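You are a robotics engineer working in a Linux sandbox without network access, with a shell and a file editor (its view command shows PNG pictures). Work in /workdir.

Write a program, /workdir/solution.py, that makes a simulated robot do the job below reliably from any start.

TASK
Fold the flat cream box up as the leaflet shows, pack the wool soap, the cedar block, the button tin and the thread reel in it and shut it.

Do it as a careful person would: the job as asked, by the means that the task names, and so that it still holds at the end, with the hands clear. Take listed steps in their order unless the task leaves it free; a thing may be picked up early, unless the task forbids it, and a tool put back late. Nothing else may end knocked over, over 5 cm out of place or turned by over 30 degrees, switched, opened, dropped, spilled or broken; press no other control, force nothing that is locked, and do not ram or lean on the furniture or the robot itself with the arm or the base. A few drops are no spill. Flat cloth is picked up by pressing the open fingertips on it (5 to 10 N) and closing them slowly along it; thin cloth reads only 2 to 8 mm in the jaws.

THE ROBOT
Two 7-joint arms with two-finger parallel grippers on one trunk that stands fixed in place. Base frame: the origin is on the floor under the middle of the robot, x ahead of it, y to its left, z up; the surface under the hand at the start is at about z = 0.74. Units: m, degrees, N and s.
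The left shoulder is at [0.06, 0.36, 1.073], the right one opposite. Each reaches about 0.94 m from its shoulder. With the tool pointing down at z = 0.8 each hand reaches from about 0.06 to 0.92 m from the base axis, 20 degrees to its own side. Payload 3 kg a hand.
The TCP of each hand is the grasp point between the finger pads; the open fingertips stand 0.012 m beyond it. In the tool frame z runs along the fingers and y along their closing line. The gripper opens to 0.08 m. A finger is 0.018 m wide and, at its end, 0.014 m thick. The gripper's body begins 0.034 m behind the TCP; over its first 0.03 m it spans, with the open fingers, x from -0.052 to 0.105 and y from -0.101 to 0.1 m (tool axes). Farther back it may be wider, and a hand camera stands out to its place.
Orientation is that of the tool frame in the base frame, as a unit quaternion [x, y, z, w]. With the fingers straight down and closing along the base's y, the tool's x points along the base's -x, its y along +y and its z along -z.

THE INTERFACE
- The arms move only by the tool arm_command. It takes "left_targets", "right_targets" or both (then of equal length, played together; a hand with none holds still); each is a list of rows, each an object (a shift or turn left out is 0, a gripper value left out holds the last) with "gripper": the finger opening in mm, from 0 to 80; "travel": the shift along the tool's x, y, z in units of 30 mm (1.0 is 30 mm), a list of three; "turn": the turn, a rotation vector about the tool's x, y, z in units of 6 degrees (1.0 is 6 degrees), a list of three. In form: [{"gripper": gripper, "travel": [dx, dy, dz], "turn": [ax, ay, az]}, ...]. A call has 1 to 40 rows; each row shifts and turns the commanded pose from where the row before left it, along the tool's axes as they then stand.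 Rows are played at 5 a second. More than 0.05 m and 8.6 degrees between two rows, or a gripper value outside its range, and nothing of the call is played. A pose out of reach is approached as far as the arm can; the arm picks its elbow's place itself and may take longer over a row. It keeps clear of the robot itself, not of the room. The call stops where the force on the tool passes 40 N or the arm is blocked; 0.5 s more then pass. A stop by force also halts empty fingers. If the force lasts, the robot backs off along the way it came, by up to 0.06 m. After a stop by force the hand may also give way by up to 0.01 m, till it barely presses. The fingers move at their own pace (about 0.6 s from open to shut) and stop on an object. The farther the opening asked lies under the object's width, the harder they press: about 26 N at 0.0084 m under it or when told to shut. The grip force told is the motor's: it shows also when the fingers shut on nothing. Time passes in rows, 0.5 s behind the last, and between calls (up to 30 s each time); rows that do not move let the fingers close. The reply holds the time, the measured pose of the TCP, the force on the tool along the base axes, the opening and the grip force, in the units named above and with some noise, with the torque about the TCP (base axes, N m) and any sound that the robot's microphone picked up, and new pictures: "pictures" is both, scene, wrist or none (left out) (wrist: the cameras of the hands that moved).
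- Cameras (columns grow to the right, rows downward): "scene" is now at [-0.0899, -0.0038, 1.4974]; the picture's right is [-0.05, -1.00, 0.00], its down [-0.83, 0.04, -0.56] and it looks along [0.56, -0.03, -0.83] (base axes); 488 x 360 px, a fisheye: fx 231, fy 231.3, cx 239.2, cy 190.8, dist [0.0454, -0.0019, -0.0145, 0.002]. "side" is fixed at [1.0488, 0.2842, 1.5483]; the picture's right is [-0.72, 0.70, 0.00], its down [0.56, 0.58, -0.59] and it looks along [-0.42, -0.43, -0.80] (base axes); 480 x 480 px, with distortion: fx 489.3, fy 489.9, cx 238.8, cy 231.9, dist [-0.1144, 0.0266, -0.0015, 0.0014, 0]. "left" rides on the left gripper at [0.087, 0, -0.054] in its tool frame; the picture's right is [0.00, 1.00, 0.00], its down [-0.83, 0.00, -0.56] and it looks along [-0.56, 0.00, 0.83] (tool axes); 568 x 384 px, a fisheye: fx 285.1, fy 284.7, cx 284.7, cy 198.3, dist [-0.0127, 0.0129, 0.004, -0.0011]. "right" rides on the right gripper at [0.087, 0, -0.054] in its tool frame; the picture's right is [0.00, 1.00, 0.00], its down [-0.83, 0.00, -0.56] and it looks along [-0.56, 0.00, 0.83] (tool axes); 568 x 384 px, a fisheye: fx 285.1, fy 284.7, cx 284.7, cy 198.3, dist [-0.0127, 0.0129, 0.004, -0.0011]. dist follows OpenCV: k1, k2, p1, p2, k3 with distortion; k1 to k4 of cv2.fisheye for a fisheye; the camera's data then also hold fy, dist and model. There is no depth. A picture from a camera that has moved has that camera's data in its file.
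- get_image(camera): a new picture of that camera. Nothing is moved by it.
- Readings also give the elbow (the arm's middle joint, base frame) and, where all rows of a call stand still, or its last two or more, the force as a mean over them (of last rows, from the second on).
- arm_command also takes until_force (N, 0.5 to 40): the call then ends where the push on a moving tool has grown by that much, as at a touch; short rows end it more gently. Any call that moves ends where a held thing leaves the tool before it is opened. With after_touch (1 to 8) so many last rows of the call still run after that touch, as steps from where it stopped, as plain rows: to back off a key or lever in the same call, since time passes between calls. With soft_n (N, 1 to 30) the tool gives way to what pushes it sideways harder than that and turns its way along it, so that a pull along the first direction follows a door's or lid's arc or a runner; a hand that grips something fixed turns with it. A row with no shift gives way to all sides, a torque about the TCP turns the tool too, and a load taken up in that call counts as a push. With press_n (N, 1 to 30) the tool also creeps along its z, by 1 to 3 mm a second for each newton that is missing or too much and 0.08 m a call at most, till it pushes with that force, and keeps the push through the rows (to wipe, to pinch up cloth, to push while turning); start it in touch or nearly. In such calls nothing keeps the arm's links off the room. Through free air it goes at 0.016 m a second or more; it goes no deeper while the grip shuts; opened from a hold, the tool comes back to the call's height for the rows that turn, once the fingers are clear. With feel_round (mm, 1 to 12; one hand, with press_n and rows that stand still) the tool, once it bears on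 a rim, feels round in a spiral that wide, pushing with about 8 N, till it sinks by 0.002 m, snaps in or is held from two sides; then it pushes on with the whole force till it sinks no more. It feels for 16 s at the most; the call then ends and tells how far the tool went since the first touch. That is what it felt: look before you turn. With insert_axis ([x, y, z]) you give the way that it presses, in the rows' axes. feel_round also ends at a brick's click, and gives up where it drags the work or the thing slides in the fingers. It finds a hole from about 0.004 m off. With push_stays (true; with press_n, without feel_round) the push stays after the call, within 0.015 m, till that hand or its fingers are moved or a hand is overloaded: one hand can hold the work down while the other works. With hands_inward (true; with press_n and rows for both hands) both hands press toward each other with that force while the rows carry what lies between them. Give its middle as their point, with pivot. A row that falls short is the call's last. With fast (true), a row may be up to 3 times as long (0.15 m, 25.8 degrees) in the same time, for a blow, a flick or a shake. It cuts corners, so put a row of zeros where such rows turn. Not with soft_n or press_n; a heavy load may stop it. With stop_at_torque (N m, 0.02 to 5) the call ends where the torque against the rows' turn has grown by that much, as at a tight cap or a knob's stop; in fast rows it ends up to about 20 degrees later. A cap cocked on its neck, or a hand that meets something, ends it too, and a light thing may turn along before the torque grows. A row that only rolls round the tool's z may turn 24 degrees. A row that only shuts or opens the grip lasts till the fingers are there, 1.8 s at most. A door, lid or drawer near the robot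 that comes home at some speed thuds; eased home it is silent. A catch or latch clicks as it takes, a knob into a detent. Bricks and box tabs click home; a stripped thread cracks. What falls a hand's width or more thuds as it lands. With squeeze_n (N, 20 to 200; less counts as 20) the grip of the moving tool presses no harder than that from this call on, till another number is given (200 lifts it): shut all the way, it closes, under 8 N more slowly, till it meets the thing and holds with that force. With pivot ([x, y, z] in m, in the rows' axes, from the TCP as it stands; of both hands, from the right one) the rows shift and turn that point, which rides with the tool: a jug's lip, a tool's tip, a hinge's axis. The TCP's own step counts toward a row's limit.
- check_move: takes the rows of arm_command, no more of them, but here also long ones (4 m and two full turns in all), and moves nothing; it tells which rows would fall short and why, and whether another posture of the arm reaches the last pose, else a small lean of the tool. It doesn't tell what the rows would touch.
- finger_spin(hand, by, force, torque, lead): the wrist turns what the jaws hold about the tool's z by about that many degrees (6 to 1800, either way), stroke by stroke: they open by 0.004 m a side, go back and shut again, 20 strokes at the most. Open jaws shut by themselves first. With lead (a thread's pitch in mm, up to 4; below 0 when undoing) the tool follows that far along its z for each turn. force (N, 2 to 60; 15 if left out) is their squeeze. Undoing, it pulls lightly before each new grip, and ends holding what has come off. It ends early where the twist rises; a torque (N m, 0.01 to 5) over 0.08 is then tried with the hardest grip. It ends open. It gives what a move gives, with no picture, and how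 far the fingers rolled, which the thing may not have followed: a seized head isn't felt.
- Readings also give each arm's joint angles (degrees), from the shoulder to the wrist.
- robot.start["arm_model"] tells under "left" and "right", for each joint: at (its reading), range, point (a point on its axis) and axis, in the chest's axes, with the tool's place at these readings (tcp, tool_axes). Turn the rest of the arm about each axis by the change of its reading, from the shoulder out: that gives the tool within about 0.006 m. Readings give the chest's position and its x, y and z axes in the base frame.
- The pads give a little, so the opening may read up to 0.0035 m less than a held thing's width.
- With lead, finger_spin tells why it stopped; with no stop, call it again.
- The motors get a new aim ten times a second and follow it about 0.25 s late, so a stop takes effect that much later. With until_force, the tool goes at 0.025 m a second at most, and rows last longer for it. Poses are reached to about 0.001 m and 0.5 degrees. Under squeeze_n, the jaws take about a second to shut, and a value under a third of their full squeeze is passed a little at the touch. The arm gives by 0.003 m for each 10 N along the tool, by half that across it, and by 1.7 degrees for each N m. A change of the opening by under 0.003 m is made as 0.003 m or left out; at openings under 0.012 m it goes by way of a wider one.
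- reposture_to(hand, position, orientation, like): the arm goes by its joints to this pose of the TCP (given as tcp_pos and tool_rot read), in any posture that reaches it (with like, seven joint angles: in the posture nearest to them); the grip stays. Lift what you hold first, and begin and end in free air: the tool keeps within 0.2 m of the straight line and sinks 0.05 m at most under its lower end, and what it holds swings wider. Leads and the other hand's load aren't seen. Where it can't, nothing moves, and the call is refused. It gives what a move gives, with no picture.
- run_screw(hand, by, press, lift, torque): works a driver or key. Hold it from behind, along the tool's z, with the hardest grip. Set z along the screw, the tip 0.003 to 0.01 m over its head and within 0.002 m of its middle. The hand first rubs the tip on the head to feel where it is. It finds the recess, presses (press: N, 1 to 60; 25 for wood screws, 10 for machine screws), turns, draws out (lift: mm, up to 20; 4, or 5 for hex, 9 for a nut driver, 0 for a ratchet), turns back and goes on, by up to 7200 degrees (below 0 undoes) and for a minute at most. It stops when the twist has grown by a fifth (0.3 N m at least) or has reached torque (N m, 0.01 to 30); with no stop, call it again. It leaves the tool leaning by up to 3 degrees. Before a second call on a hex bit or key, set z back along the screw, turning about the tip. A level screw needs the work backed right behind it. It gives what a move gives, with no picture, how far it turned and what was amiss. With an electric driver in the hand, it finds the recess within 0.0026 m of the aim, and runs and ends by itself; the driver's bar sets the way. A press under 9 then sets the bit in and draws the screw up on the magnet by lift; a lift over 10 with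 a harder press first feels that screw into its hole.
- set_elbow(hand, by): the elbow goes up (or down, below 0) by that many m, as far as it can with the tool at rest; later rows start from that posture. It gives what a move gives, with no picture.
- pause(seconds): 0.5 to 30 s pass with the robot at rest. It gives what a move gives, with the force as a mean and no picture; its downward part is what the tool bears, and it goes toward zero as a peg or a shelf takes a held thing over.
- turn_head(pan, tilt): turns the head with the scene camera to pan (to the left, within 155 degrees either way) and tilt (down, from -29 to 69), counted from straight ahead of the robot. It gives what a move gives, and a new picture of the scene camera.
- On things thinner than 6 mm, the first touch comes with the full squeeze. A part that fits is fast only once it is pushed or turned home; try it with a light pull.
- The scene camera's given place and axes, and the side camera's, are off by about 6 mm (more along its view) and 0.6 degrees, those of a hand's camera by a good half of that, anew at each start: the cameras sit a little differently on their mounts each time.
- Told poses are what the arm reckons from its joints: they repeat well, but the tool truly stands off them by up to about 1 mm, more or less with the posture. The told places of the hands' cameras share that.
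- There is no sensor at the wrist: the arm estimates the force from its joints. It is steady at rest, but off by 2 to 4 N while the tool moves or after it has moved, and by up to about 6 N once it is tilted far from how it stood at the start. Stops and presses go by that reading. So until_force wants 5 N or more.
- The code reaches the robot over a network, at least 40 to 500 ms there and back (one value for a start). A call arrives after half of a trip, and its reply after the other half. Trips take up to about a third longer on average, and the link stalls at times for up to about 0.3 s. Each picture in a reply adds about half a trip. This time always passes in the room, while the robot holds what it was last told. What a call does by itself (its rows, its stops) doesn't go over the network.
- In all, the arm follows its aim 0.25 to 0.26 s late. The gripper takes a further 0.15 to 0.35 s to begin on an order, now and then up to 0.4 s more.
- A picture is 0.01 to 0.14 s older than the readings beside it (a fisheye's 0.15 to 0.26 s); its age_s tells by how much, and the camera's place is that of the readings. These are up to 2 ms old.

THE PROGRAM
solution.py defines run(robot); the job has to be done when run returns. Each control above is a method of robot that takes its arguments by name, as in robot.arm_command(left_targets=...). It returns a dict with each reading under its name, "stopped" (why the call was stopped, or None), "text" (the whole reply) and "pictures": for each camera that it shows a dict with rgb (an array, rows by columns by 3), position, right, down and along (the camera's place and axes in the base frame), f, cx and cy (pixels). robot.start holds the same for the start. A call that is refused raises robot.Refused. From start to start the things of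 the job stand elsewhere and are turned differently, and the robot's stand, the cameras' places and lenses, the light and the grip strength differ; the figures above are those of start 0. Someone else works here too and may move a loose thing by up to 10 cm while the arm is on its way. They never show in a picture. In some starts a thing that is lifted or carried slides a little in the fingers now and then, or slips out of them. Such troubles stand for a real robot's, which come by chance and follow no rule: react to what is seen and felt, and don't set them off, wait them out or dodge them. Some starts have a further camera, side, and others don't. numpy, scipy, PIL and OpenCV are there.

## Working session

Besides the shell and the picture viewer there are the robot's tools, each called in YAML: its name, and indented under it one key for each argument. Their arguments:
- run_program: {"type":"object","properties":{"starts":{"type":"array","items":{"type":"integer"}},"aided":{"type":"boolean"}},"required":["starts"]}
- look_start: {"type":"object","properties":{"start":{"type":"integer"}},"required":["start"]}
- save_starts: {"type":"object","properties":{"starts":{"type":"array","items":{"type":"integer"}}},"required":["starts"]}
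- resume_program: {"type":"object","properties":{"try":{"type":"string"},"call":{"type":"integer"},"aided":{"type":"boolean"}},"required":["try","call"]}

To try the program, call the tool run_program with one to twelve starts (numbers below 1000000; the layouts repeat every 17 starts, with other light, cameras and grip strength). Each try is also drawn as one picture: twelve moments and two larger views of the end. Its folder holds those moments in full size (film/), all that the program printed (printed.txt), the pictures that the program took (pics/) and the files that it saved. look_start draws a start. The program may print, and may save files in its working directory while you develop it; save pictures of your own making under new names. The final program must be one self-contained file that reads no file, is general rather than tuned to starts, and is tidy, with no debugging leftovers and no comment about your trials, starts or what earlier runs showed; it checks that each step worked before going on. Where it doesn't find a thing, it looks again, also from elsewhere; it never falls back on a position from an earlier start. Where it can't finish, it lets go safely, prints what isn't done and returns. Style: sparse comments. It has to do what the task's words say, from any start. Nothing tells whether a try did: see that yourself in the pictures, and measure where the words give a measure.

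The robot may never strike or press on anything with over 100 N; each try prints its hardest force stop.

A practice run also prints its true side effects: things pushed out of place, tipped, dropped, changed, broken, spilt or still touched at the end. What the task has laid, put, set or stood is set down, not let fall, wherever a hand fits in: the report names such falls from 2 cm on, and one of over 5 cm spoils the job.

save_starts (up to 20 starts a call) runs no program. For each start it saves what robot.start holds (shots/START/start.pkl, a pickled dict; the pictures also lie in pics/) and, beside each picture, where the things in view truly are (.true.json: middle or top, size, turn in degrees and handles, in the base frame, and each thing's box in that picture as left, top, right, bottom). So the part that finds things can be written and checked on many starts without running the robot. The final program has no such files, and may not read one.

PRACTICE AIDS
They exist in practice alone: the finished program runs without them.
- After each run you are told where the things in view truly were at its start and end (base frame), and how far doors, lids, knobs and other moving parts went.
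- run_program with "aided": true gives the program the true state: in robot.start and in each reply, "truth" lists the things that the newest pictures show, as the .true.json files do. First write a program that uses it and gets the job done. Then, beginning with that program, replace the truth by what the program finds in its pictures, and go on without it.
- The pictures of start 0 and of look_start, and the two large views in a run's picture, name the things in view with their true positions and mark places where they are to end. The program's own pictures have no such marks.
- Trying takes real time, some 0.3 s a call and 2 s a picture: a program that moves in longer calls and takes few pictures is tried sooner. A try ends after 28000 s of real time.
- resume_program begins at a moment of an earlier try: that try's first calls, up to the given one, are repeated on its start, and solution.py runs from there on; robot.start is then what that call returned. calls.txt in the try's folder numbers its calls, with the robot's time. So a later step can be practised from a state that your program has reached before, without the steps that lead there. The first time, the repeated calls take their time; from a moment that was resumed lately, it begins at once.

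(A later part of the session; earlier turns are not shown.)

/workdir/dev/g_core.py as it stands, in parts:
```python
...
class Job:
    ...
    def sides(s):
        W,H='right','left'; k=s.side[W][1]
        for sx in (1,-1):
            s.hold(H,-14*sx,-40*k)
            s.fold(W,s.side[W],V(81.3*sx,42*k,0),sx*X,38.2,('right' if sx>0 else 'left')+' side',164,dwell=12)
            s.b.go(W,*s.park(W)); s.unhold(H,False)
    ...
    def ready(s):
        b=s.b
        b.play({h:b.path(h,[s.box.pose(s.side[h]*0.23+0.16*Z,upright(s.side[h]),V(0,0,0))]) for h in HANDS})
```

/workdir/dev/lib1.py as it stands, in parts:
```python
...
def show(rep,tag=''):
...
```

View /workdir/view/l1.png

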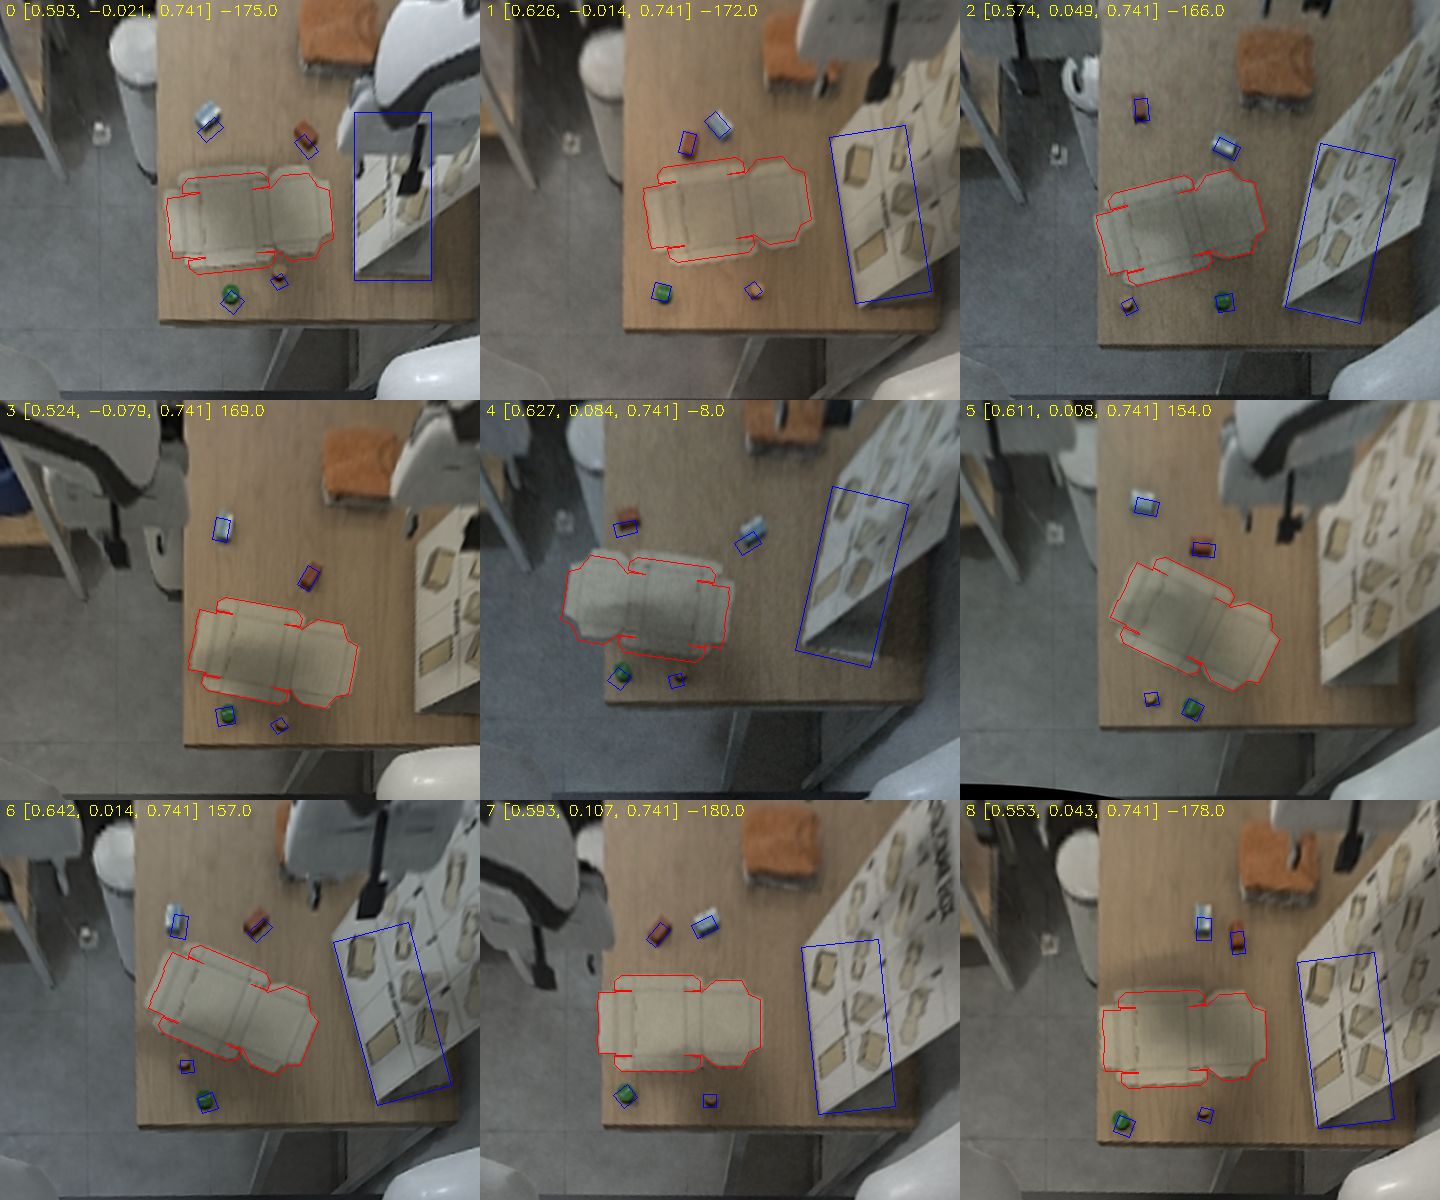

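View /workdir/view/l2.png

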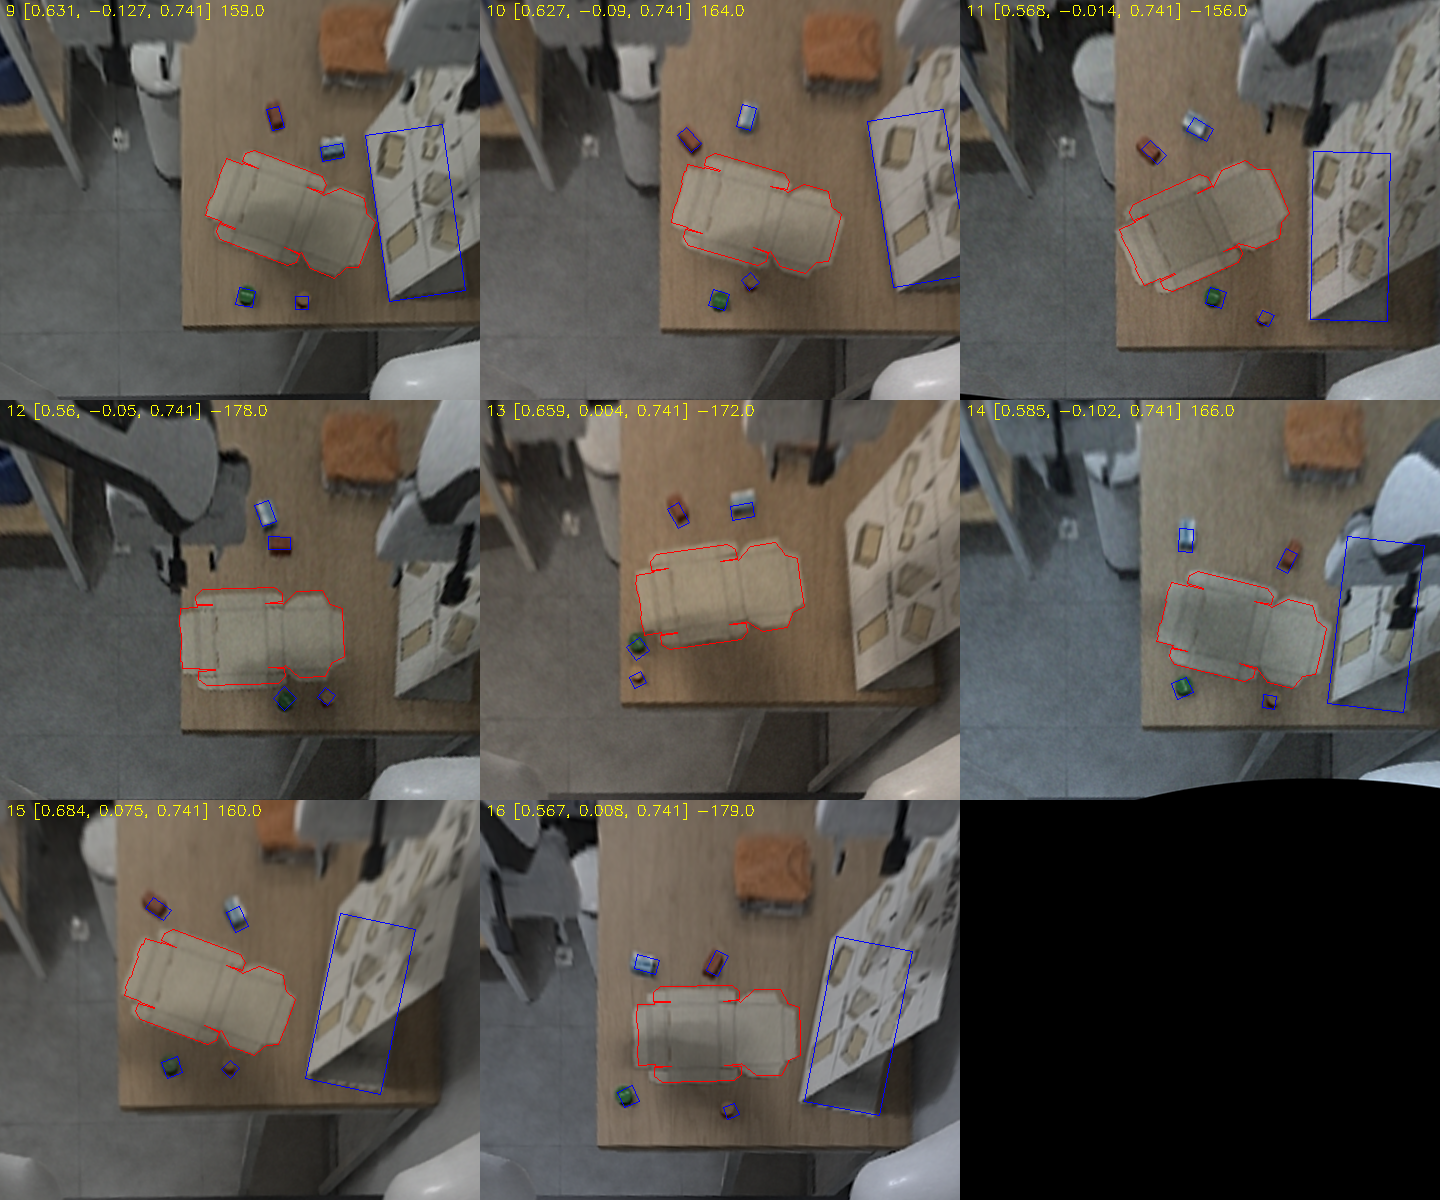

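```bash
cd /workdir/dev; sed -i 's/+. side.,164,dwell=12)/+" side",TOP,dwell=12)/' g_core.py; grep -n TOP g_core.py; cat > m2.py <<'EOF'
TOP=142
def run(robot):
    j=Job(robot)
    try:
        j.ready(); j.sides()
    except Abort: pass
    show(robot.get_image(camera='scene'))
EOF
cat lib1.py g_core.py g_front.py m2.py > ../solution.py
```

```text
74:            s.fold(W,s.side[W],V(81.3*sx,42*k,0),sx*X,38.2,('right' if sx>0 else 'left')+" side",TOP,dwell=12)
```

run_program:
  starts: [1,3,4,5,7,9,11,15]
  aided: true

```text
start 1: the program ran to its end; ended at 17 s after 8 calls; force stops 1, the hardest at 40 N; side effects: care box is still touched; picture: runs/040_start1/film.png
truly, at the start (base frame, m): flat cream box middle [0.626, -0.014, 0.741], turned -172.0 degrees; wool soap middle [0.839, -0.043, 0.749], turned 42.0 degrees; flat cream box inside top [0.627, -0.015, 0.743], turned -172.0 degrees; cedar block middle [0.793, 0.032, 0.749], turned -13.0 degrees; button tin middle [0.42, 0.098, 0.749], turned 77.0 degrees; thread reel middle [0.426, -0.133, 0.75], turned 128.0 degrees; flat cream box right lid wing middle [0.559, -0.194, 0.741], turned to 0.0 degrees (shut 90.0, open 0.0); flat cream box right back ear middle [0.538, -0.112, 0.741], turned to 0.0 degrees (shut 90.0, open 0.0); flat cream box lid middle [0.649, -0.18, 0.741], turned to -0.0 degrees (shut 90.0, open 0.0); box leaflet middle [0.614, -0.45, 0.873], turned -171.0 degrees; flat cream box lid flap middle [0.659, -0.255, 0.741], turned to 0.0 degrees (shut 90.0, open 0.0); flat cream box back wall middle [0.638, -0.099, 0.741], turned to -0.0 degrees (shut 90.0, open 0.0); flat cream box inner wall middle [0.609, 0.117, 0.741], turned to 0.0 degrees (shut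 90.0, open 0.0); flat cream box right side middle [0.526, -0.027, 0.741], turned to 0.0 degrees (shut 90.0, open 0.0); flat cream box wall top middle [0.612, 0.094, 0.741], turned to -0.0 degrees (shut 90.0, open 0.0); flat cream box left lid wing middle [0.74, -0.17, 0.741], turned to 0.0 degrees (shut 90.0, open 0.0)
truly, at the end (base frame, m): flat cream box middle [0.63, -0.013, 0.742], turned -171.0 degrees; wool soap middle [0.839, -0.043, 0.749], turned 42.0 degrees; flat cream box inside top [0.631, -0.014, 0.743], turned -171.0 degrees; cedar block middle [0.793, 0.032, 0.749], turned -13.0 degrees; button tin middle [0.42, 0.098, 0.749], turned 77.0 degrees; thread reel middle [0.426, -0.133, 0.75], turned 128.0 degrees; flat cream box front wall middle [0.617, 0.073, 0.742], turned to 0.1 degrees (shut 90.0, open 0.0); flat cream box right side middle [0.53, -0.028, 0.742], turned to 0.0 degrees (shut 90.0, open 0.0); flat cream box right back ear middle [0.544, -0.113, 0.742], turned to 0.0 degrees (shut 90.0, open 0.0); flat cream box wall top middle [0.614, 0.095, 0.742], turned to -0.0 degrees (shut 90.0, open 0.0); flat cream box left side middle [0.73, 0.003, 0.742], turned to 0.0 degrees (shut 90.0, open 0.0); flat cream box inner wall middle [0.61, 0.117, 0.742], turned to -0.0 degrees (shut 90.0, open 0.0); flat cream box left front ear middle [0.717, 0.089, 0.742], turned to 0.1 degrees (shut 90.0, open 0.0); flat cream box back wall middle [0.644, -0.098, 0.742], turned to -0.0 degrees (shut 90.0, open 0.0); flat cream box right front ear middle [0.517, 0.058, 0.742], turned to 0.0 degrees (shut 90.0, open 0.0); flat cream box right lid wing middle [0.566, -0.195, 0.742], turned to 0.0 degrees (shut 90.0, open 0.0)
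truly, parts that move: flat cream box right lid wing turns from 90 (shut) to 0 (open) degrees: 0 at the start, 0 to 0 on the way, 0 at the end; flat cream box right back ear turns from 90 (shut) to 0 (open) degrees: 0 at the start, 0 to 0 on the way, 0 at the end; flat cream box lid turns from 90 (shut) to 0 (open) degrees: -0 at the start, -0 to -0 on the way, -0 at the end; flat cream box lid flap turns from 90 (shut) to 0 (open) degrees: 0 at the start, 0 to 0 on the way, 0 at the end; flat cream box back wall turns from 90 (shut) to 0 (open) degrees: -0 at the start, -0 to -0 on the way, -0 at the end; flat cream box inner wall turns from 90 (shut) to 0 (open) degrees: 0 at the start, 0 to 0 on the way, -0 at the end; flat cream box right side turns from 90 (shut) to 0 (open) degrees: 0 at the start, 0 to 0.1 on the way, 0 at the end; flat cream box wall top turns from 90 (shut) to 0 (open) degrees: -0 at the start, -0 to -0 on the way, -0 at the end

start 3: the program ran to its end; ended at 10 s after 5 calls; force stops 0; side effects: care box is still touched; picture: runs/040_start3/film.png
truly, at the start (base frame, m): flat cream box middle [0.524, -0.079, 0.741], turned 169.0 degrees; wool soap middle [0.826, -0.003, 0.749], turned -10.0 degrees; flat cream box inside top [0.524, -0.081, 0.743], turned 169.0 degrees; cedar block middle [0.705, -0.22, 0.749], turned 149.0 degrees; button tin middle [0.36, -0.013, 0.749], turned -80.0 degrees; thread reel middle [0.336, -0.148, 0.75], turned 123.0 degrees; flat cream box inner wall middle [0.55, 0.05, 0.741], turned to 0.0 degrees (shut 90.0, open 0.0); flat cream box wall top middle [0.545, 0.028, 0.741], turned to -0.0 degrees (shut 90.0, open 0.0); flat cream box right front ear middle [0.442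, 0.026, 0.741], turned to -0.0 degrees (shut 90.0, open 0.0); flat cream box front wall middle [0.541, 0.005, 0.741], turned to -0.0 degrees (shut 90.0, open 0.0); flat cream box lid flap middle [0.476, -0.318, 0.741], turned to 0.0 degrees (shut 90.0, open 0.0); flat cream box lid middle [0.491, -0.243, 0.741], turned to -0.0 degrees (shut 90.0, open 0.0); flat cream box right lid wing middle [0.401, -0.228, 0.741], turned to 0.0 degrees (shut 90.0, open 0.0); flat cream box left lid wing middle [0.58, -0.264, 0.741], turned to 0.0 degrees (shut 90.0, open 0.0); flat cream box left front ear middle [0.64, -0.013, 0.741], turned to -0.0 degrees (shut 90.0, open 0.0); flat cream box right side middle [0.425, -0.059, 0.741], turned to 0.0 degrees (shut 90.0, open 0.0)
truly, at the end (base frame, m): flat cream box middle [0.524, -0.079, 0.741], turned 169.0 degrees; wool soap middle [0.826, -0.003, 0.749], turned -10.0 degrees; flat cream box inside top [0.524, -0.081, 0.743], turned 169.0 degrees; cedar block middle [0.705, -0.22, 0.749], turned 149.0 degrees; button tin middle [0.36, -0.013, 0.749], turned -80.0 degrees; thread reel middle [0.336, -0.148, 0.75], turned 123.0 degrees; flat cream box front wall middle [0.541, 0.005, 0.742], turned to 0.0 degrees (shut 90.0, open 0.0); flat cream box wall top middle [0.545, 0.028, 0.742], turned to -0.0 degrees (shut 90.0, open 0.0); flat cream box right back ear middle [0.408, -0.143, 0.742], turned to 0.0 degrees (shut 90.0, open 0.0); flat cream box left side middle [0.623, -0.099, 0.742], turned to 0.0 degrees (shut 90.0, open 0.0); flat cream box inner wall middle [0.55, 0.05, 0.742], turned to -0.0 degrees (shut 90.0, open 0.0); flat cream box right side middle [0.425, -0.06, 0.741], turned to 0.0 degrees (shut 90.0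, open 0.0); flat cream box left front ear middle [0.64, -0.013, 0.742], turned to 0.0 degrees (shut 90.0, open 0.0); flat cream box back wall middle [0.507, -0.164, 0.741], turned to -0.0 degrees (shut 90.0, open 0.0); flat cream box right front ear middle [0.442, 0.026, 0.742], turned to 0.0 degrees (shut 90.0, open 0.0); flat cream box right lid wing middle [0.401, -0.228, 0.742], turned to -0.0 degrees (shut 90.0, open 0.0)
truly, parts that move: flat cream box inner wall turns from 90 (shut) to 0 (open) degrees: 0 at the start, 0 to 0 on the way, -0 at the end; flat cream box wall top turns from 90 (shut) to 0 (open) degrees: -0 at the start, -0 to -0 on the way, -0 at the end; flat cream box right front ear turns from 90 (shut) to 0 (open) degrees: -0 at the start, -0 to -0 on the way, 0 at the end; flat cream box front wall turns from 90 (shut) to 0 (open) degrees: -0 at the start, -0 to -0 on the way, 0 at the end; flat cream box lid flap turns from 90 (shut) to 0 (open) degrees: 0 at the start, 0 to 0 on the way, -0 at the end; flat cream box lid turns from 90 (shut) to 0 (open) degrees: -0 at the start, -0 to -0 on the way, -0 at the end; flat cream box right lid wing turns from 90 (shut) to 0 (open) degrees: 0 at the start, 0 to 0 on the way, -0 at the end; flat cream box left lid wing turns from 90 (shut) to 0 (open) degrees: 0 at the start, 0 to 0 on the way, 0 at the end

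start 4: the program ran to its end; ended at 16 s after 9 calls; force stops 0; side effects: care box is still touched; care box right side is still touched; picture: runs/040_start4/film.png
truly, at the start (base frame, m): flat cream box middle [0.627, 0.084, 0.741], turned -8.0 degrees; wool soap middle [0.792, -0.119, 0.749], turned 122.0 degrees; flat cream box inside top [0.628, 0.086, 0.743], turned -8.0 degrees; cedar block middle [0.829, 0.187, 0.749], turned -78.0 degrees; button tin middle [0.454, 0.202, 0.749], turned -39.0 degrees; thread reel middle [0.449, 0.06, 0.75], turned -165.0 degrees; flat cream box lid flap middle [0.663, 0.325, 0.741], turned to -0.0 degrees (shut 90.0, open 0.0); flat cream box left lid wing middle [0.562, 0.265, 0.741], turned to 0.0 degrees (shut 90.0, open 0.0); flat cream box lid middle [0.652, 0.249, 0.741], turned to -0.0 degrees (shut 90.0, open 0.0); flat cream box left back ear middle [0.54, 0.183, 0.741], turned to 0.0 degrees (shut 90.0, open 0.0); flat cream box right lid wing middle [0.743, 0.238, 0.741], turned to 0.0 degrees (shut 90.0, open 0.0); flat cream box back wall middle [0.64, 0.169, 0.741], turned to -0.0 degrees (shut 90.0, open 0.0); flat cream box inner wall middle [0.608, -0.046, 0.741], turned to 0.0 degrees (shut 90.0, open 0.0); box leaflet middle [0.708, -0.378, 0.873], turned 167.0 degrees; flat cream box wall top middle [0.611, -0.024, 0.741], turned to 0.0 degrees (shut 90.0, open 0.0); flat cream box front wall middle [0.615, -0.001, 0.741], turned to -0.0 degrees (shut 90.0, open 0.0)
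truly, at the end (base frame, m): flat cream box middle [0.626, 0.083, 0.741], turned -9.0 degrees; wool soap middle [0.792, -0.119, 0.749], turned 122.0 degrees; flat cream box inside top [0.626, 0.085, 0.743], turned -9.0 degrees; cedar block middle [0.829, 0.187, 0.749], turned -78.0 degrees; button tin middle [0.454, 0.202, 0.749], turned -39.0 degrees; thread reel middle [0.449, 0.06, 0.75], turned -165.0 degrees; flat cream box back wall middle [0.64, 0.168, 0.742], turned to 0.0 degrees (shut 90.0, open 0.0); flat cream box right side middle [0.721, 0.068, 0.755], turned to 41.7 degrees (shut 90.0, open 0.0); flat cream box right front ear middle [0.707, -0.019, 0.754], turned to -0.0 degrees (shut 90.0, open 0.0); flat cream box left side middle [0.526, 0.1, 0.742], turned to 0.0 degrees (shut 90.0, open 0.0); flat cream box left back ear middle [0.54, 0.184, 0.742], turned to 0.0 degrees (shut 90.0, open 0.0); flat cream box right back ear middle [0.735, 0.152, 0.754], turned to 0.0 degrees (shut 90.0, open 0.0); flat cream box front wall middle [0.612, -0.002, 0.742], turned to 0.0 degrees (shut 90.0, open 0.0); flat cream box lid middle [0.653, 0.248, 0.742], turned to -0.0 degrees (shut 90.0, open 0.0); flat cream box wall top middle [0.608, -0.025, 0.742], turned to -0.0 degrees (shut 90.0, open 0.0); flat cream box left front ear middle [0.512, 0.013, 0.742], turned to 0.0 degrees (shut 90.0, open 0.0)
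truly, parts that move: flat cream box lid flap turns from 90 (shut) to 0 (open) degrees: -0 at the start, -0 to -0 on the way, -0 at the end; flat cream box left lid wing turns from 90 (shut) to 0 (open) degrees: 0 at the start, 0 to 0 on the way, 0 at the end; flat cream box lid turns from 90 (shut) to 0 (open) degrees: -0 at the start, -0 to -0 on the way, -0 at the end; flat cream box left back ear turns from 90 (shut) to 0 (open) degrees: 0 at the start, 0 to 0 on the way, 0 at the end; flat cream box right lid wing turns from 90 (shut) to 0 (open) degrees: 0 at the start, 0 to 0 on the way, 0 at the end; flat cream box back wall turns from 90 (shut) to 0 (open) degrees: -0 at the start, -0 to -0 on the way, 0 at the end; flat cream box inner wall turns from 90 (shut) to 0 (open) degrees: 0 at the start, 0 to 0 on the way, 0 at the end; flat cream box wall top turns from 90 (shut) to 0 (open) degrees: 0 at the start, 0 to 0 on the way, -0 at the end

start 5: the program ran to its end; ended at 11 s after 5 calls; force stops 0; side effects: care box is still touched; picture: runs/040_start5/film.png
truly, at the start (base frame, m): flat cream box middle [0.611, 0.008, 0.741], turned 154.0 degrees; wool soap middle [0.883, 0.084, 0.749], turned 78.0 degrees; flat cream box inside top [0.61, 0.006, 0.743], turned 154.0 degrees; cedar block middle [0.776, -0.058, 0.749], turned 86.0 degrees; button tin middle [0.377, -0.031, 0.749], turned -28.0 degrees; thread reel middle [0.403, 0.071, 0.75], turned -82.0 degrees; flat cream box left lid wing middle [0.618, -0.185, 0.741], turned to 0.0 degrees (shut 90.0, open 0.0); flat cream box lid middle [0.537, -0.143, 0.741], turned to -0.0 degrees (shut 90.0, open 0.0); flat cream box lid flap middle [0.504, -0.211, 0.741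], turned to 0.0 degrees (shut 90.0, open 0.0); flat cream box back wall middle [0.573, -0.07, 0.741], turned to -0.0 degrees (shut 90.0, open 0.0); flat cream box left back ear middle [0.664, -0.113, 0.741], turned to 0.0 degrees (shut 90.0, open 0.0); flat cream box right lid wing middle [0.454, -0.105, 0.741], turned to 0.0 degrees (shut 90.0, open 0.0); flat cream box right back ear middle [0.483, -0.025, 0.741], turned to 0.0 degrees (shut 90.0, open 0.0); flat cream box right front ear middle [0.558, 0.131, 0.741], turned to -0.0 degrees (shut 90.0, open 0.0); flat cream box inner wall middle [0.668, 0.126, 0.741], turned to 0.0 degrees (shut 90.0, open 0.0); flat cream box left side middle [0.702, -0.037, 0.741], turned to 0.0 degrees (shut 90.0, open 0.0)
truly, at the end (base frame, m): flat cream box middle [0.611, 0.008, 0.741], turned 154.0 degrees; wool soap middle [0.883, 0.084, 0.749], turned 78.0 degrees; flat cream box inside top [0.61, 0.006, 0.743], turned 154.0 degrees; cedar block middle [0.776, -0.058, 0.749], turned 86.0 degrees; button tin middle [0.377, -0.031, 0.749], turned -28.0 degrees; thread reel middle [0.403, 0.071, 0.75], turned -82.0 degrees; flat cream box front wall middle [0.649, 0.085, 0.742], turned to 0.0 degrees (shut 90.0, open 0.0); flat cream box wall top middle [0.659, 0.106, 0.742], turned to -0.0 degrees (shut 90.0, open 0.0); flat cream box right back ear middle [0.483, -0.025, 0.742], turned to 0.0 degrees (shut 90.0, open 0.0); flat cream box left side middle [0.702, -0.037, 0.741], turned to 0.0 degrees (shut 90.0, open 0.0); flat cream box inner wall middle [0.669, 0.126, 0.742], turned to -0.0 degrees (shut 90.0, open 0.0); flat cream box left front ear middle [0.74, 0.042, 0.742], turned to 0.0 degrees (shut 90.0,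 open 0.0); flat cream box right side middle [0.52, 0.052, 0.742], turned to 0.0 degrees (shut 90.0, open 0.0); flat cream box back wall middle [0.573, -0.07, 0.741], turned to 0.0 degrees (shut 90.0, open 0.0); flat cream box right front ear middle [0.559, 0.131, 0.742], turned to 0.0 degrees (shut 90.0, open 0.0); flat cream box right lid wing middle [0.454, -0.104, 0.742], turned to 0.0 degrees (shut 90.0, open 0.0)
truly, parts that move: flat cream box left lid wing turns from 90 (shut) to 0 (open) degrees: 0 at the start, 0 to 0 on the way, 0 at the end; flat cream box lid turns from 90 (shut) to 0 (open) degrees: -0 at the start, -0 to -0 on the way, -0 at the end; flat cream box lid flap turns from 90 (shut) to 0 (open) degrees: 0 at the start, 0 to 0 on the way, 0 at the end; flat cream box back wall turns from 90 (shut) to 0 (open) degrees: -0 at the start, -0 to -0 on the way, 0 at the end; flat cream box left back ear turns from 90 (shut) to 0 (open) degrees: 0 at the start, 0 to 0 on the way, 0 at the end; flat cream box right lid wing turns from 90 (shut) to 0 (open) degrees: 0 at the start, 0 to 0 on the way, 0 at the end; flat cream box right back ear turns from 90 (shut) to 0 (open) degrees: 0 at the start, 0 to 0 on the way, 0 at the end; flat cream box right front ear turns from 90 (shut) to 0 (open) degrees: -0 at the start, -0 to -0 on the way, 0 at the end

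start 7: the program ran to its end; ended at 10 s after 5 calls; force stops 0; side effects: care box is still touched; picture: runs/040_start7/film.png
truly, at the start (base frame, m): flat cream box middle [0.593, 0.107, 0.741], turned -180.0 degrees; wool soap middle [0.833, -0.011, 0.749], turned 116.0 degrees; flat cream box inside top [0.593, 0.105, 0.743], turned -180.0 degrees; cedar block middle [0.814, 0.106, 0.749], turned -40.0 degrees; button tin middle [0.41, 0.187, 0.749], turned -52.0 degrees; thread reel middle [0.399, -0.024, 0.75], turned 178.0 degrees; flat cream box right front ear middle [0.491, 0.194, 0.741], turned to 0.0 degrees (shut 90.0, open 0.0); flat cream box inner wall middle [0.592, 0.239, 0.741], turned to -0.0 degrees (shut 90.0, open 0.0); flat cream box wall top middle [0.592, 0.216, 0.741], turned to -0.0 degrees (shut 90.0, open 0.0); flat cream box front wall middle [0.592, 0.193, 0.741], turned to -0.0 degrees (shut 90.0, open 0.0); flat cream box right side middle [0.491, 0.106, 0.741], turned to 0.0 degrees (shut 90.0, open 0.0); box leaflet middle [0.584, -0.37, 0.873], turned -174.0 degrees; flat cream box right back ear middle [0.492, 0.021, 0.741], turned to 0.0 degrees (shut 90.0, open 0.0); flat cream box left front ear middle [0.693, 0.195, 0.741], turned to 0.0 degrees (shut 90.0, open 0.0); flat cream box lid flap middle [0.595, -0.137, 0.741], turned to 0.0 degrees (shut 90.0, open 0.0); flat cream box back wall middle [0.593, 0.021, 0.741], turned to -0.0 degrees (shut 90.0, open 0.0)
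truly, at the end (base frame, m): flat cream box middle [0.593, 0.107, 0.741], turned -180.0 degrees; wool soap middle [0.833, -0.011, 0.749], turned 116.0 degrees; flat cream box inside top [0.593, 0.105, 0.743], turned -180.0 degrees; cedar block middle [0.814, 0.106, 0.749], turned -40.0 degrees; button tin middle [0.41, 0.187, 0.749], turned -52.0 degrees; thread reel middle [0.399, -0.024, 0.75], turned 178.0 degrees; flat cream box front wall middle [0.592, 0.193, 0.742], turned to 0.0 degrees (shut 90.0, open 0.0); flat cream box wall top middle [0.592, 0.216, 0.742], turned to -0.0 degrees (shut 90.0, open 0.0); flat cream box right back ear middle [0.493, 0.021, 0.742], turned to 0.0 degrees (shut 90.0, open 0.0); flat cream box left side middle [0.694, 0.108, 0.742], turned to 0.0 degrees (shut 90.0, open 0.0); flat cream box inner wall middle [0.592, 0.239, 0.742], turned to -0.0 degrees (shut 90.0, open 0.0); flat cream box left front ear middle [0.693, 0.195, 0.742], turned to 0.0 degrees (shut 90.0, open 0.0); flat cream box right side middle [0.492, 0.107, 0.742], turned to 0.0 degrees (shut 90.0, open 0.0); flat cream box back wall middle [0.593, 0.021, 0.741], turned to 0.0 degrees (shut 90.0, open 0.0); flat cream box right front ear middle [0.492, 0.194, 0.742], turned to 0.0 degrees (shut 90.0, open 0.0); flat cream box right lid wing middle [0.502, -0.063, 0.742], turned to -0.0 degrees (shut 90.0, open 0.0)
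truly, parts that move: flat cream box right front ear turns from 90 (shut) to 0 (open) degrees: 0 at the start, 0 to 0 on the way, 0 at the end; flat cream box inner wall turns from 90 (shut) to 0 (open) degrees: -0 at the start, -0 to -0 on the way, -0 at the end; flat cream box wall top turns from 90 (shut) to 0 (open) degrees: -0 at the start, -0 to -0 on the way, -0 at the end; flat cream box front wall turns from 90 (shut) to 0 (open) degrees: -0 at the start, -0 to -0 on the way, 0 at the end; flat cream box right side turns from 90 (shut) to 0 (open) degrees: 0 at the start, 0 to 0 on the way, 0 at the end; flat cream box right back ear turns from 90 (shut) to 0 (open) degrees: 0 at the start, 0 to 0 on the way, 0 at the end; flat cream box left front ear turns from 90 (shut) to 0 (open) degrees: 0 at the start, 0 to 0 on the way, 0 at the end; flat cream box lid flap turns from 90 (shut) to 0 (open) degrees: 0 at the start, 0 to 0 on the way, -0 at the end

start 9: the program ran to its end; ended at 11 s after 5 calls; force stops 0; side effects: care box is still touched; picture: runs/040_start9/film.png
truly, at the start (base frame, m): flat cream box middle [0.631, -0.127, 0.741], turned 159.0 degrees; wool soap middle [0.77, -0.28, 0.749], turned 99.0 degrees; flat cream box inside top [0.631, -0.128, 0.743], turned 159.0 degrees; cedar block middle [0.855, -0.137, 0.749], turned 16.0 degrees; button tin middle [0.407, -0.063, 0.749], turned 78.0 degrees; thread reel middle [0.393, -0.203, 0.75], turned 90.0 degrees; box leaflet middle [0.619, -0.488, 0.873], turned -172.0 degrees; flat cream box lid flap middle [0.545, -0.355, 0.741], turned to 0.0 degrees (shut 90.0, open 0.0); flat cream box lid middle [0.572, -0.283, 0.741], turned to -0.0 degrees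 (shut 90.0, open 0.0); flat cream box right lid wing middle [0.486, -0.253, 0.741], turned to 0.0 degrees (shut 90.0, open 0.0); flat cream box right front ear middle [0.568, -0.009, 0.741], turned to -0.0 degrees (shut 90.0, open 0.0); flat cream box left lid wing middle [0.657, -0.318, 0.741], turned to 0.0 degrees (shut 90.0, open 0.0); flat cream box inner wall middle [0.678, -0.003, 0.741], turned to 0.0 degrees (shut 90.0, open 0.0); flat cream box back wall middle [0.601, -0.207, 0.741], turned to -0.0 degrees (shut 90.0, open 0.0); flat cream box wall top middle [0.67, -0.024, 0.741], turned to -0.0 degrees (shut 90.0, open 0.0); flat cream box right back ear middle [0.507, -0.171, 0.741], turned to 0.0 degrees (shut 90.0, open 0.0)
truly, at the end (base frame, m): flat cream box middle [0.632, -0.127, 0.741], turned 159.0 degrees; wool soap middle [0.77, -0.28, 0.749], turned 99.0 degrees; flat cream box inside top [0.631, -0.128, 0.743], turned 159.0 degrees; cedar block middle [0.855, -0.137, 0.749], turned 16.0 degrees; button tin middle [0.407, -0.063, 0.749], turned 78.0 degrees; thread reel middle [0.393, -0.203, 0.75], turned 90.0 degrees; flat cream box front wall middle [0.662, -0.046, 0.741], turned to 0.0 degrees (shut 90.0, open 0.0); flat cream box wall top middle [0.67, -0.025, 0.742], turned to -0.0 degrees (shut 90.0, open 0.0); flat cream box right back ear middle [0.507, -0.171, 0.741], turned to 0.0 degrees (shut 90.0, open 0.0); flat cream box right side middle [0.537, -0.091, 0.741], turned to 0.0 degrees (shut 90.0, open 0.0); flat cream box left side middle [0.726, -0.162, 0.741], turned to 0.0 degrees (shut 90.0, open 0.0); flat cream box inner wall middle [0.678, -0.004, 0.742], turned to -0.0 degrees (shut 90.0, open 0.0); flat cream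 box left front ear middle [0.757, -0.081, 0.742], turned to 0.0 degrees (shut 90.0, open 0.0); flat cream box back wall middle [0.601, -0.207, 0.741], turned to 0.0 degrees (shut 90.0, open 0.0); flat cream box right front ear middle [0.568, -0.009, 0.742], turned to 0.0 degrees (shut 90.0, open 0.0); flat cream box right lid wing middle [0.486, -0.253, 0.742], turned to -0.0 degrees (shut 90.0, open 0.0)
truly, parts that move: flat cream box lid flap turns from 90 (shut) to 0 (open) degrees: 0 at the start, 0 to 0 on the way, -0 at the end; flat cream box lid turns from 90 (shut) to 0 (open) degrees: -0 at the start, -0 to -0 on the way, -0 at the end; flat cream box right lid wing turns from 90 (shut) to 0 (open) degrees: 0 at the start, 0 to 0 on the way, -0 at the end; flat cream box right front ear turns from 90 (shut) to 0 (open) degrees: -0 at the start, -0 to -0 on the way, 0 at the end; flat cream box left lid wing turns from 90 (shut) to 0 (open) degrees: 0 at the start, 0 to 0 on the way, 0 at the end; flat cream box inner wall turns from 90 (shut) to 0 (open) degrees: 0 at the start, 0 to 0 on the way, -0 at the end; flat cream box back wall turns from 90 (shut) to 0 (open) degrees: -0 at the start, -0 to -0 on the way, 0 at the end; flat cream box wall top turns from 90 (shut) to 0 (open) degrees: -0 at the start, -0 to -0 on the way, -0 at the end

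start 11: the program ran to its end; ended at 16 s after 8 calls; force stops 1, the hardest at 40 N; side effects: care box is still touched; picture: runs/040_start11/film.png
truly, at the start (base frame, m): flat cream box middle [0.568, -0.014, 0.741], turned -156.0 degrees; wool soap middle [0.827, -0.049, 0.749], turned -120.0 degrees; flat cream box inside top [0.569, -0.016, 0.743], turned -156.0 degrees; cedar block middle [0.77, 0.067, 0.749], turned -134.0 degrees; button tin middle [0.406, -0.089, 0.749], turned -109.0 degrees; thread reel middle [0.355, -0.213, 0.75], turned -114.0 degrees; flat cream box right lid wing middle [0.552, -0.207, 0.741], turned to 0.0 degrees (shut 90.0, open 0.0); flat cream box right back ear middle [0.51, -0.133, 0.741], turned to 0.0 degrees (shut 90.0, open 0.0); box leaflet middle [0.56, -0.425, 0.873], turned 179.0 degrees; flat cream box lid middle [0.635, -0.168, 0.741], turned to -0.0 degrees (shut 90.0, open 0.0); flat cream box back wall middle [0.603, -0.093, 0.741], turned to -0.0 degrees (shut 90.0, open 0.0); flat cream box right side middle [0.475, -0.055, 0.741], turned to 0.0 degrees (shut 90.0, open 0.0); flat cream box lid flap middle [0.666, -0.238, 0.741], turned to 0.0 degrees (shut 90.0, open 0.0); flat cream box left front ear middle [0.626, 0.106, 0.741], turned to -0.0 degrees (shut 90.0, open 0.0); flat cream box inner wall middle [0.515, 0.106, 0.741], turned to 0.0 degrees (shut 90.0, open 0.0); flat cream box wall top middle [0.524, 0.086, 0.741], turned to -0.0 degrees (shut 90.0, open 0.0)
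truly, at the end (base frame, m): flat cream box middle [0.571, -0.013, 0.742], turned -155.0 degrees; wool soap middle [0.827, -0.049, 0.749], turned -120.0 degrees; flat cream box inside top [0.572, -0.015, 0.743], turned -155.0 degrees; cedar block middle [0.77, 0.067, 0.749], turned -134.0 degrees; button tin middle [0.406, -0.089, 0.749], turned -109.0 degrees; thread reel middle [0.355, -0.213, 0.75], turned -114.0 degrees; flat cream box front wall middle [0.536, 0.065, 0.742], turned to 0.0 degrees (shut 90.0, open 0.0); flat cream box right side middle [0.479, -0.055, 0.742], turned to 0.9 degrees (shut 90.0, open 0.0); flat cream box right back ear middle [0.515, -0.133, 0.742], turned to 0.0 degrees (shut 90.0, open 0.0); flat cream box wall top middle [0.526, 0.086, 0.742], turned to -0.0 degrees (shut 90.0, open 0.0); flat cream box left side middle [0.663, 0.029, 0.742], turned to 0.0 degrees (shut 90.0, open 0.0); flat cream box inner wall middle [0.517, 0.107, 0.742], turned to -0.0 degrees (shut 90.0, open 0.0); flat cream box left front ear middle [0.627, 0.108, 0.742], turned to 0.0 degrees (shut 90.0, open 0.0); flat cream box back wall middle [0.607, -0.092, 0.742], turned to -0.0 degrees (shut 90.0, open 0.0); flat cream box right front ear middle [0.443, 0.024, 0.742], turned to 0.0 degrees (shut 90.0, open 0.0); flat cream box right lid wing middle [0.559, -0.206, 0.742], turned to 0.0 degrees (shut 90.0, open 0.0)
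truly, parts that move: flat cream box right lid wing turns from 90 (shut) to 0 (open) degrees: 0 at the start, 0 to 0 on the way, 0 at the end; flat cream box right back ear turns from 90 (shut) to 0 (open) degrees: 0 at the start, 0 to 0 on the way, 0 at the end; flat cream box lid turns from 90 (shut) to 0 (open) degrees: -0 at the start, -0 to -0 on the way, -0 at the end; flat cream box back wall turns from 90 (shut) to 0 (open) degrees: -0 at the start, -0 to -0 on the way, -0 at the end; flat cream box right side turns from 90 (shut) to 0 (open) degrees: 0 at the start, 0 to 0.9 on the way, 0.9 at the end; flat cream box lid flap turns from 90 (shut) to 0 (open) degrees: 0 at the start, 0 to 0 on the way, -0 at the end; flat cream box left front ear turns from 90 (shut) to 0 (open) degrees: -0 at the start, -0 to -0 on the way, 0 at the end; flat cream box inner wall turns from 90 (shut) to 0 (open) degrees: 0 at the start, 0 to 0 on the way, -0 at the end

start 15: the program ran to its end; ended at 10 s after 5 calls; force stops 0; side effects: care box is still touched; picture: runs/040_start15/film.png
truly, at the start (base frame, m): flat cream box middle [0.684, 0.075, 0.741], turned 160.0 degrees; wool soap middle [0.853, -0.043, 0.749], turned 25.0 degrees; flat cream box inside top [0.683, 0.074, 0.743], turned 160.0 degrees; cedar block middle [0.878, 0.155, 0.749], turned -126.0 degrees; button tin middle [0.482, 0.121, 0.749], turned -70.0 degrees; thread reel middle [0.478, -0.025, 0.75], turned 47.0 degrees; box leaflet middle [0.641, -0.35, 0.873], turned 168.0 degrees; flat cream box lid flap middle [0.601, -0.154, 0.741], turned to 0.0 degrees (shut 90.0, open 0.0); flat cream box lid middle [0.627, -0.082, 0.741], turned to -0.0 degrees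 (shut 90.0, open 0.0); flat cream box left lid wing middle [0.712, -0.115, 0.741], turned to 0.0 degrees (shut 90.0, open 0.0); flat cream box right lid wing middle [0.54, -0.053, 0.741], turned to 0.0 degrees (shut 90.0, open 0.0); flat cream box back wall middle [0.655, -0.006, 0.741], turned to -0.0 degrees (shut 90.0, open 0.0); flat cream box left back ear middle [0.75, -0.039, 0.741], turned to 0.0 degrees (shut 90.0, open 0.0); flat cream box right back ear middle [0.56, 0.029, 0.741], turned to 0.0 degrees (shut 90.0, open 0.0); flat cream box right front ear middle [0.619, 0.192, 0.741], turned to -0.0 degrees (shut 90.0, open 0.0); flat cream box left side middle [0.779, 0.041, 0.741], turned to 0.0 degrees (shut 90.0, open 0.0)
truly, at the end (base frame, m): flat cream box middle [0.685, 0.075, 0.741], turned 160.0 degrees; wool soap middle [0.853, -0.043, 0.749], turned 25.0 degrees; flat cream box inside top [0.684, 0.074, 0.743], turned 160.0 degrees; cedar block middle [0.878, 0.155, 0.749], turned -126.0 degrees; button tin middle [0.482, 0.121, 0.749], turned -70.0 degrees; thread reel middle [0.478, -0.025, 0.75], turned 47.0 degrees; flat cream box front wall middle [0.714, 0.156, 0.742], turned to 0.0 degrees (shut 90.0, open 0.0); flat cream box wall top middle [0.722, 0.178, 0.742], turned to -0.0 degrees (shut 90.0, open 0.0); flat cream box right back ear middle [0.561, 0.029, 0.742], turned to 0.0 degrees (shut 90.0, open 0.0); flat cream box left side middle [0.78, 0.041, 0.741], turned to 0.0 degrees (shut 90.0, open 0.0); flat cream box inner wall middle [0.729, 0.199, 0.742], turned to -0.0 degrees (shut 90.0, open 0.0); flat cream box left front ear middle [0.809, 0.123, 0.742], turned to 0.0 degrees (shut 90.0, open 0.0); flat cream box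 right side middle [0.589, 0.11, 0.742], turned to 0.0 degrees (shut 90.0, open 0.0); flat cream box back wall middle [0.655, -0.006, 0.742], turned to 0.0 degrees (shut 90.0, open 0.0); flat cream box right front ear middle [0.62, 0.192, 0.742], turned to 0.0 degrees (shut 90.0, open 0.0); flat cream box right lid wing middle [0.541, -0.053, 0.742], turned to -0.0 degrees (shut 90.0, open 0.0)
truly, parts that move: flat cream box lid flap turns from 90 (shut) to 0 (open) degrees: 0 at the start, 0 to 0 on the way, 0 at the end; flat cream box lid turns from 90 (shut) to 0 (open) degrees: -0 at the start, -0 to -0 on the way, -0 at the end; flat cream box left lid wing turns from 90 (shut) to 0 (open) degrees: 0 at the start, 0 to 0 on the way, 0 at the end; flat cream box right lid wing turns from 90 (shut) to 0 (open) degrees: 0 at the start, 0 to 0 on the way, -0 at the end; flat cream box back wall turns from 90 (shut) to 0 (open) degrees: -0 at the start, -0 to -0 on the way, 0 at the end; flat cream box left back ear turns from 90 (shut) to 0 (open) degrees: 0 at the start, 0 to 0 on the way, 0 at the end; flat cream box right back ear turns from 90 (shut) to 0 (open) degrees: 0 at the start, 0 to 0 on the way, 0 at the end; flat cream box right front ear turns from 90 (shut) to 0 (open) degrees: -0 at the start, -0 to -0 on the way, 0 at the end
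```

```bash
cd /workdir; for d in $(ls -d runs/04*); do echo == $d; cat $d/log.txt | grep -v '^down\|^hold' | cut -c1-210; done
```

```text
== runs/040_start1
push t=14.4 r[131.   42.1   0.3] F=[13.8  2.8  7.8] H=[22.] g=0.0  | box=[0.629, -0.013, 0.741] -172.0 t0
STOP stopped in row 6 (left hand): the force on the tool passed its limit at 40 N (the readings are from after the stop); the commanded pose is now the measured one []
 | box=[0.63, -0.013, 0.742] -171.0 t0
== runs/040_start11
push t=13.6 r[131.7  41.4   1.7] F=[13.8  2.3  6.7] H=[23.] g=0.0  | box=[0.57, -0.014, 0.741] -156.0 t0
STOP stopped in row 6 (left hand): the force on the tool passed its limit at 40 N (the readings are from after the stop); the commanded pose is now the measured one []
 | box=[0.571, -0.013, 0.741] -155.0 t0, Rside=0.9
== runs/040_start15
STOP  ['right hand out of reach, approached as far as the arm can: row 8 (row 8: the arm would meet the other arm; short by 0.026 m and 0.0 degrees)']
 | box=[0.685, 0.075, 0.741] 160.0 t0
== runs/040_start3
STOP  ['right hand out of reach, approached as far as the arm can: row 8 (row 8: the arm would meet the other arm; short by 0.013 m and 0.0 degrees)']
 | box=[0.524, -0.079, 0.741] 169.0 t0
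== runs/040_start4
push t=12.7 r[131.6 -44.2   0.6] F=[11.5 -1.3 -1.3] H=[26.] g=0.0  | box=[0.627, 0.083, 0.741] -9.0 t0, Rside=0.7
lifted t=14.8 r[121.5 -44.5  24. ] F=[ 9.4 -1.3  0.9] H=[27.] g=0.0  | box=[0.626, 0.083, 0.741] -9.0 t0, Rside=41.6
STOP  ['right hand out of reach, approached as far as the arm can: row 1 (row 1: the arm is stretched; short by 0.017 m and 2.0 degrees)']
 | box=[0.626, 0.083, 0.741] -9.0 t0, Rside=41.7
== runs/040_start5
STOP  ['right hand out of reach, approached as far as the arm can: row 8 (row 8: the arm would meet the other arm; short by 0.023 m and 0.0 degrees)']
 | box=[0.611, 0.008, 0.741] 154.0 t0
== runs/040_start7
STOP  ['right hand out of reach, approached as far as the arm can: row 8 (row 8: the arm would meet the other arm; short by 0.025 m and 0.0 degrees)']
 | box=[0.593, 0.107, 0.741] -180.0 t0
== runs/040_start9
STOP  ['right hand out of reach, approached as far as the arm can: row 8 (row 8: the arm would meet the other arm; short by 0.009 m and 0.0 degrees)']
 | box=[0.632, -0.127, 0.741] 159.0 t0
```

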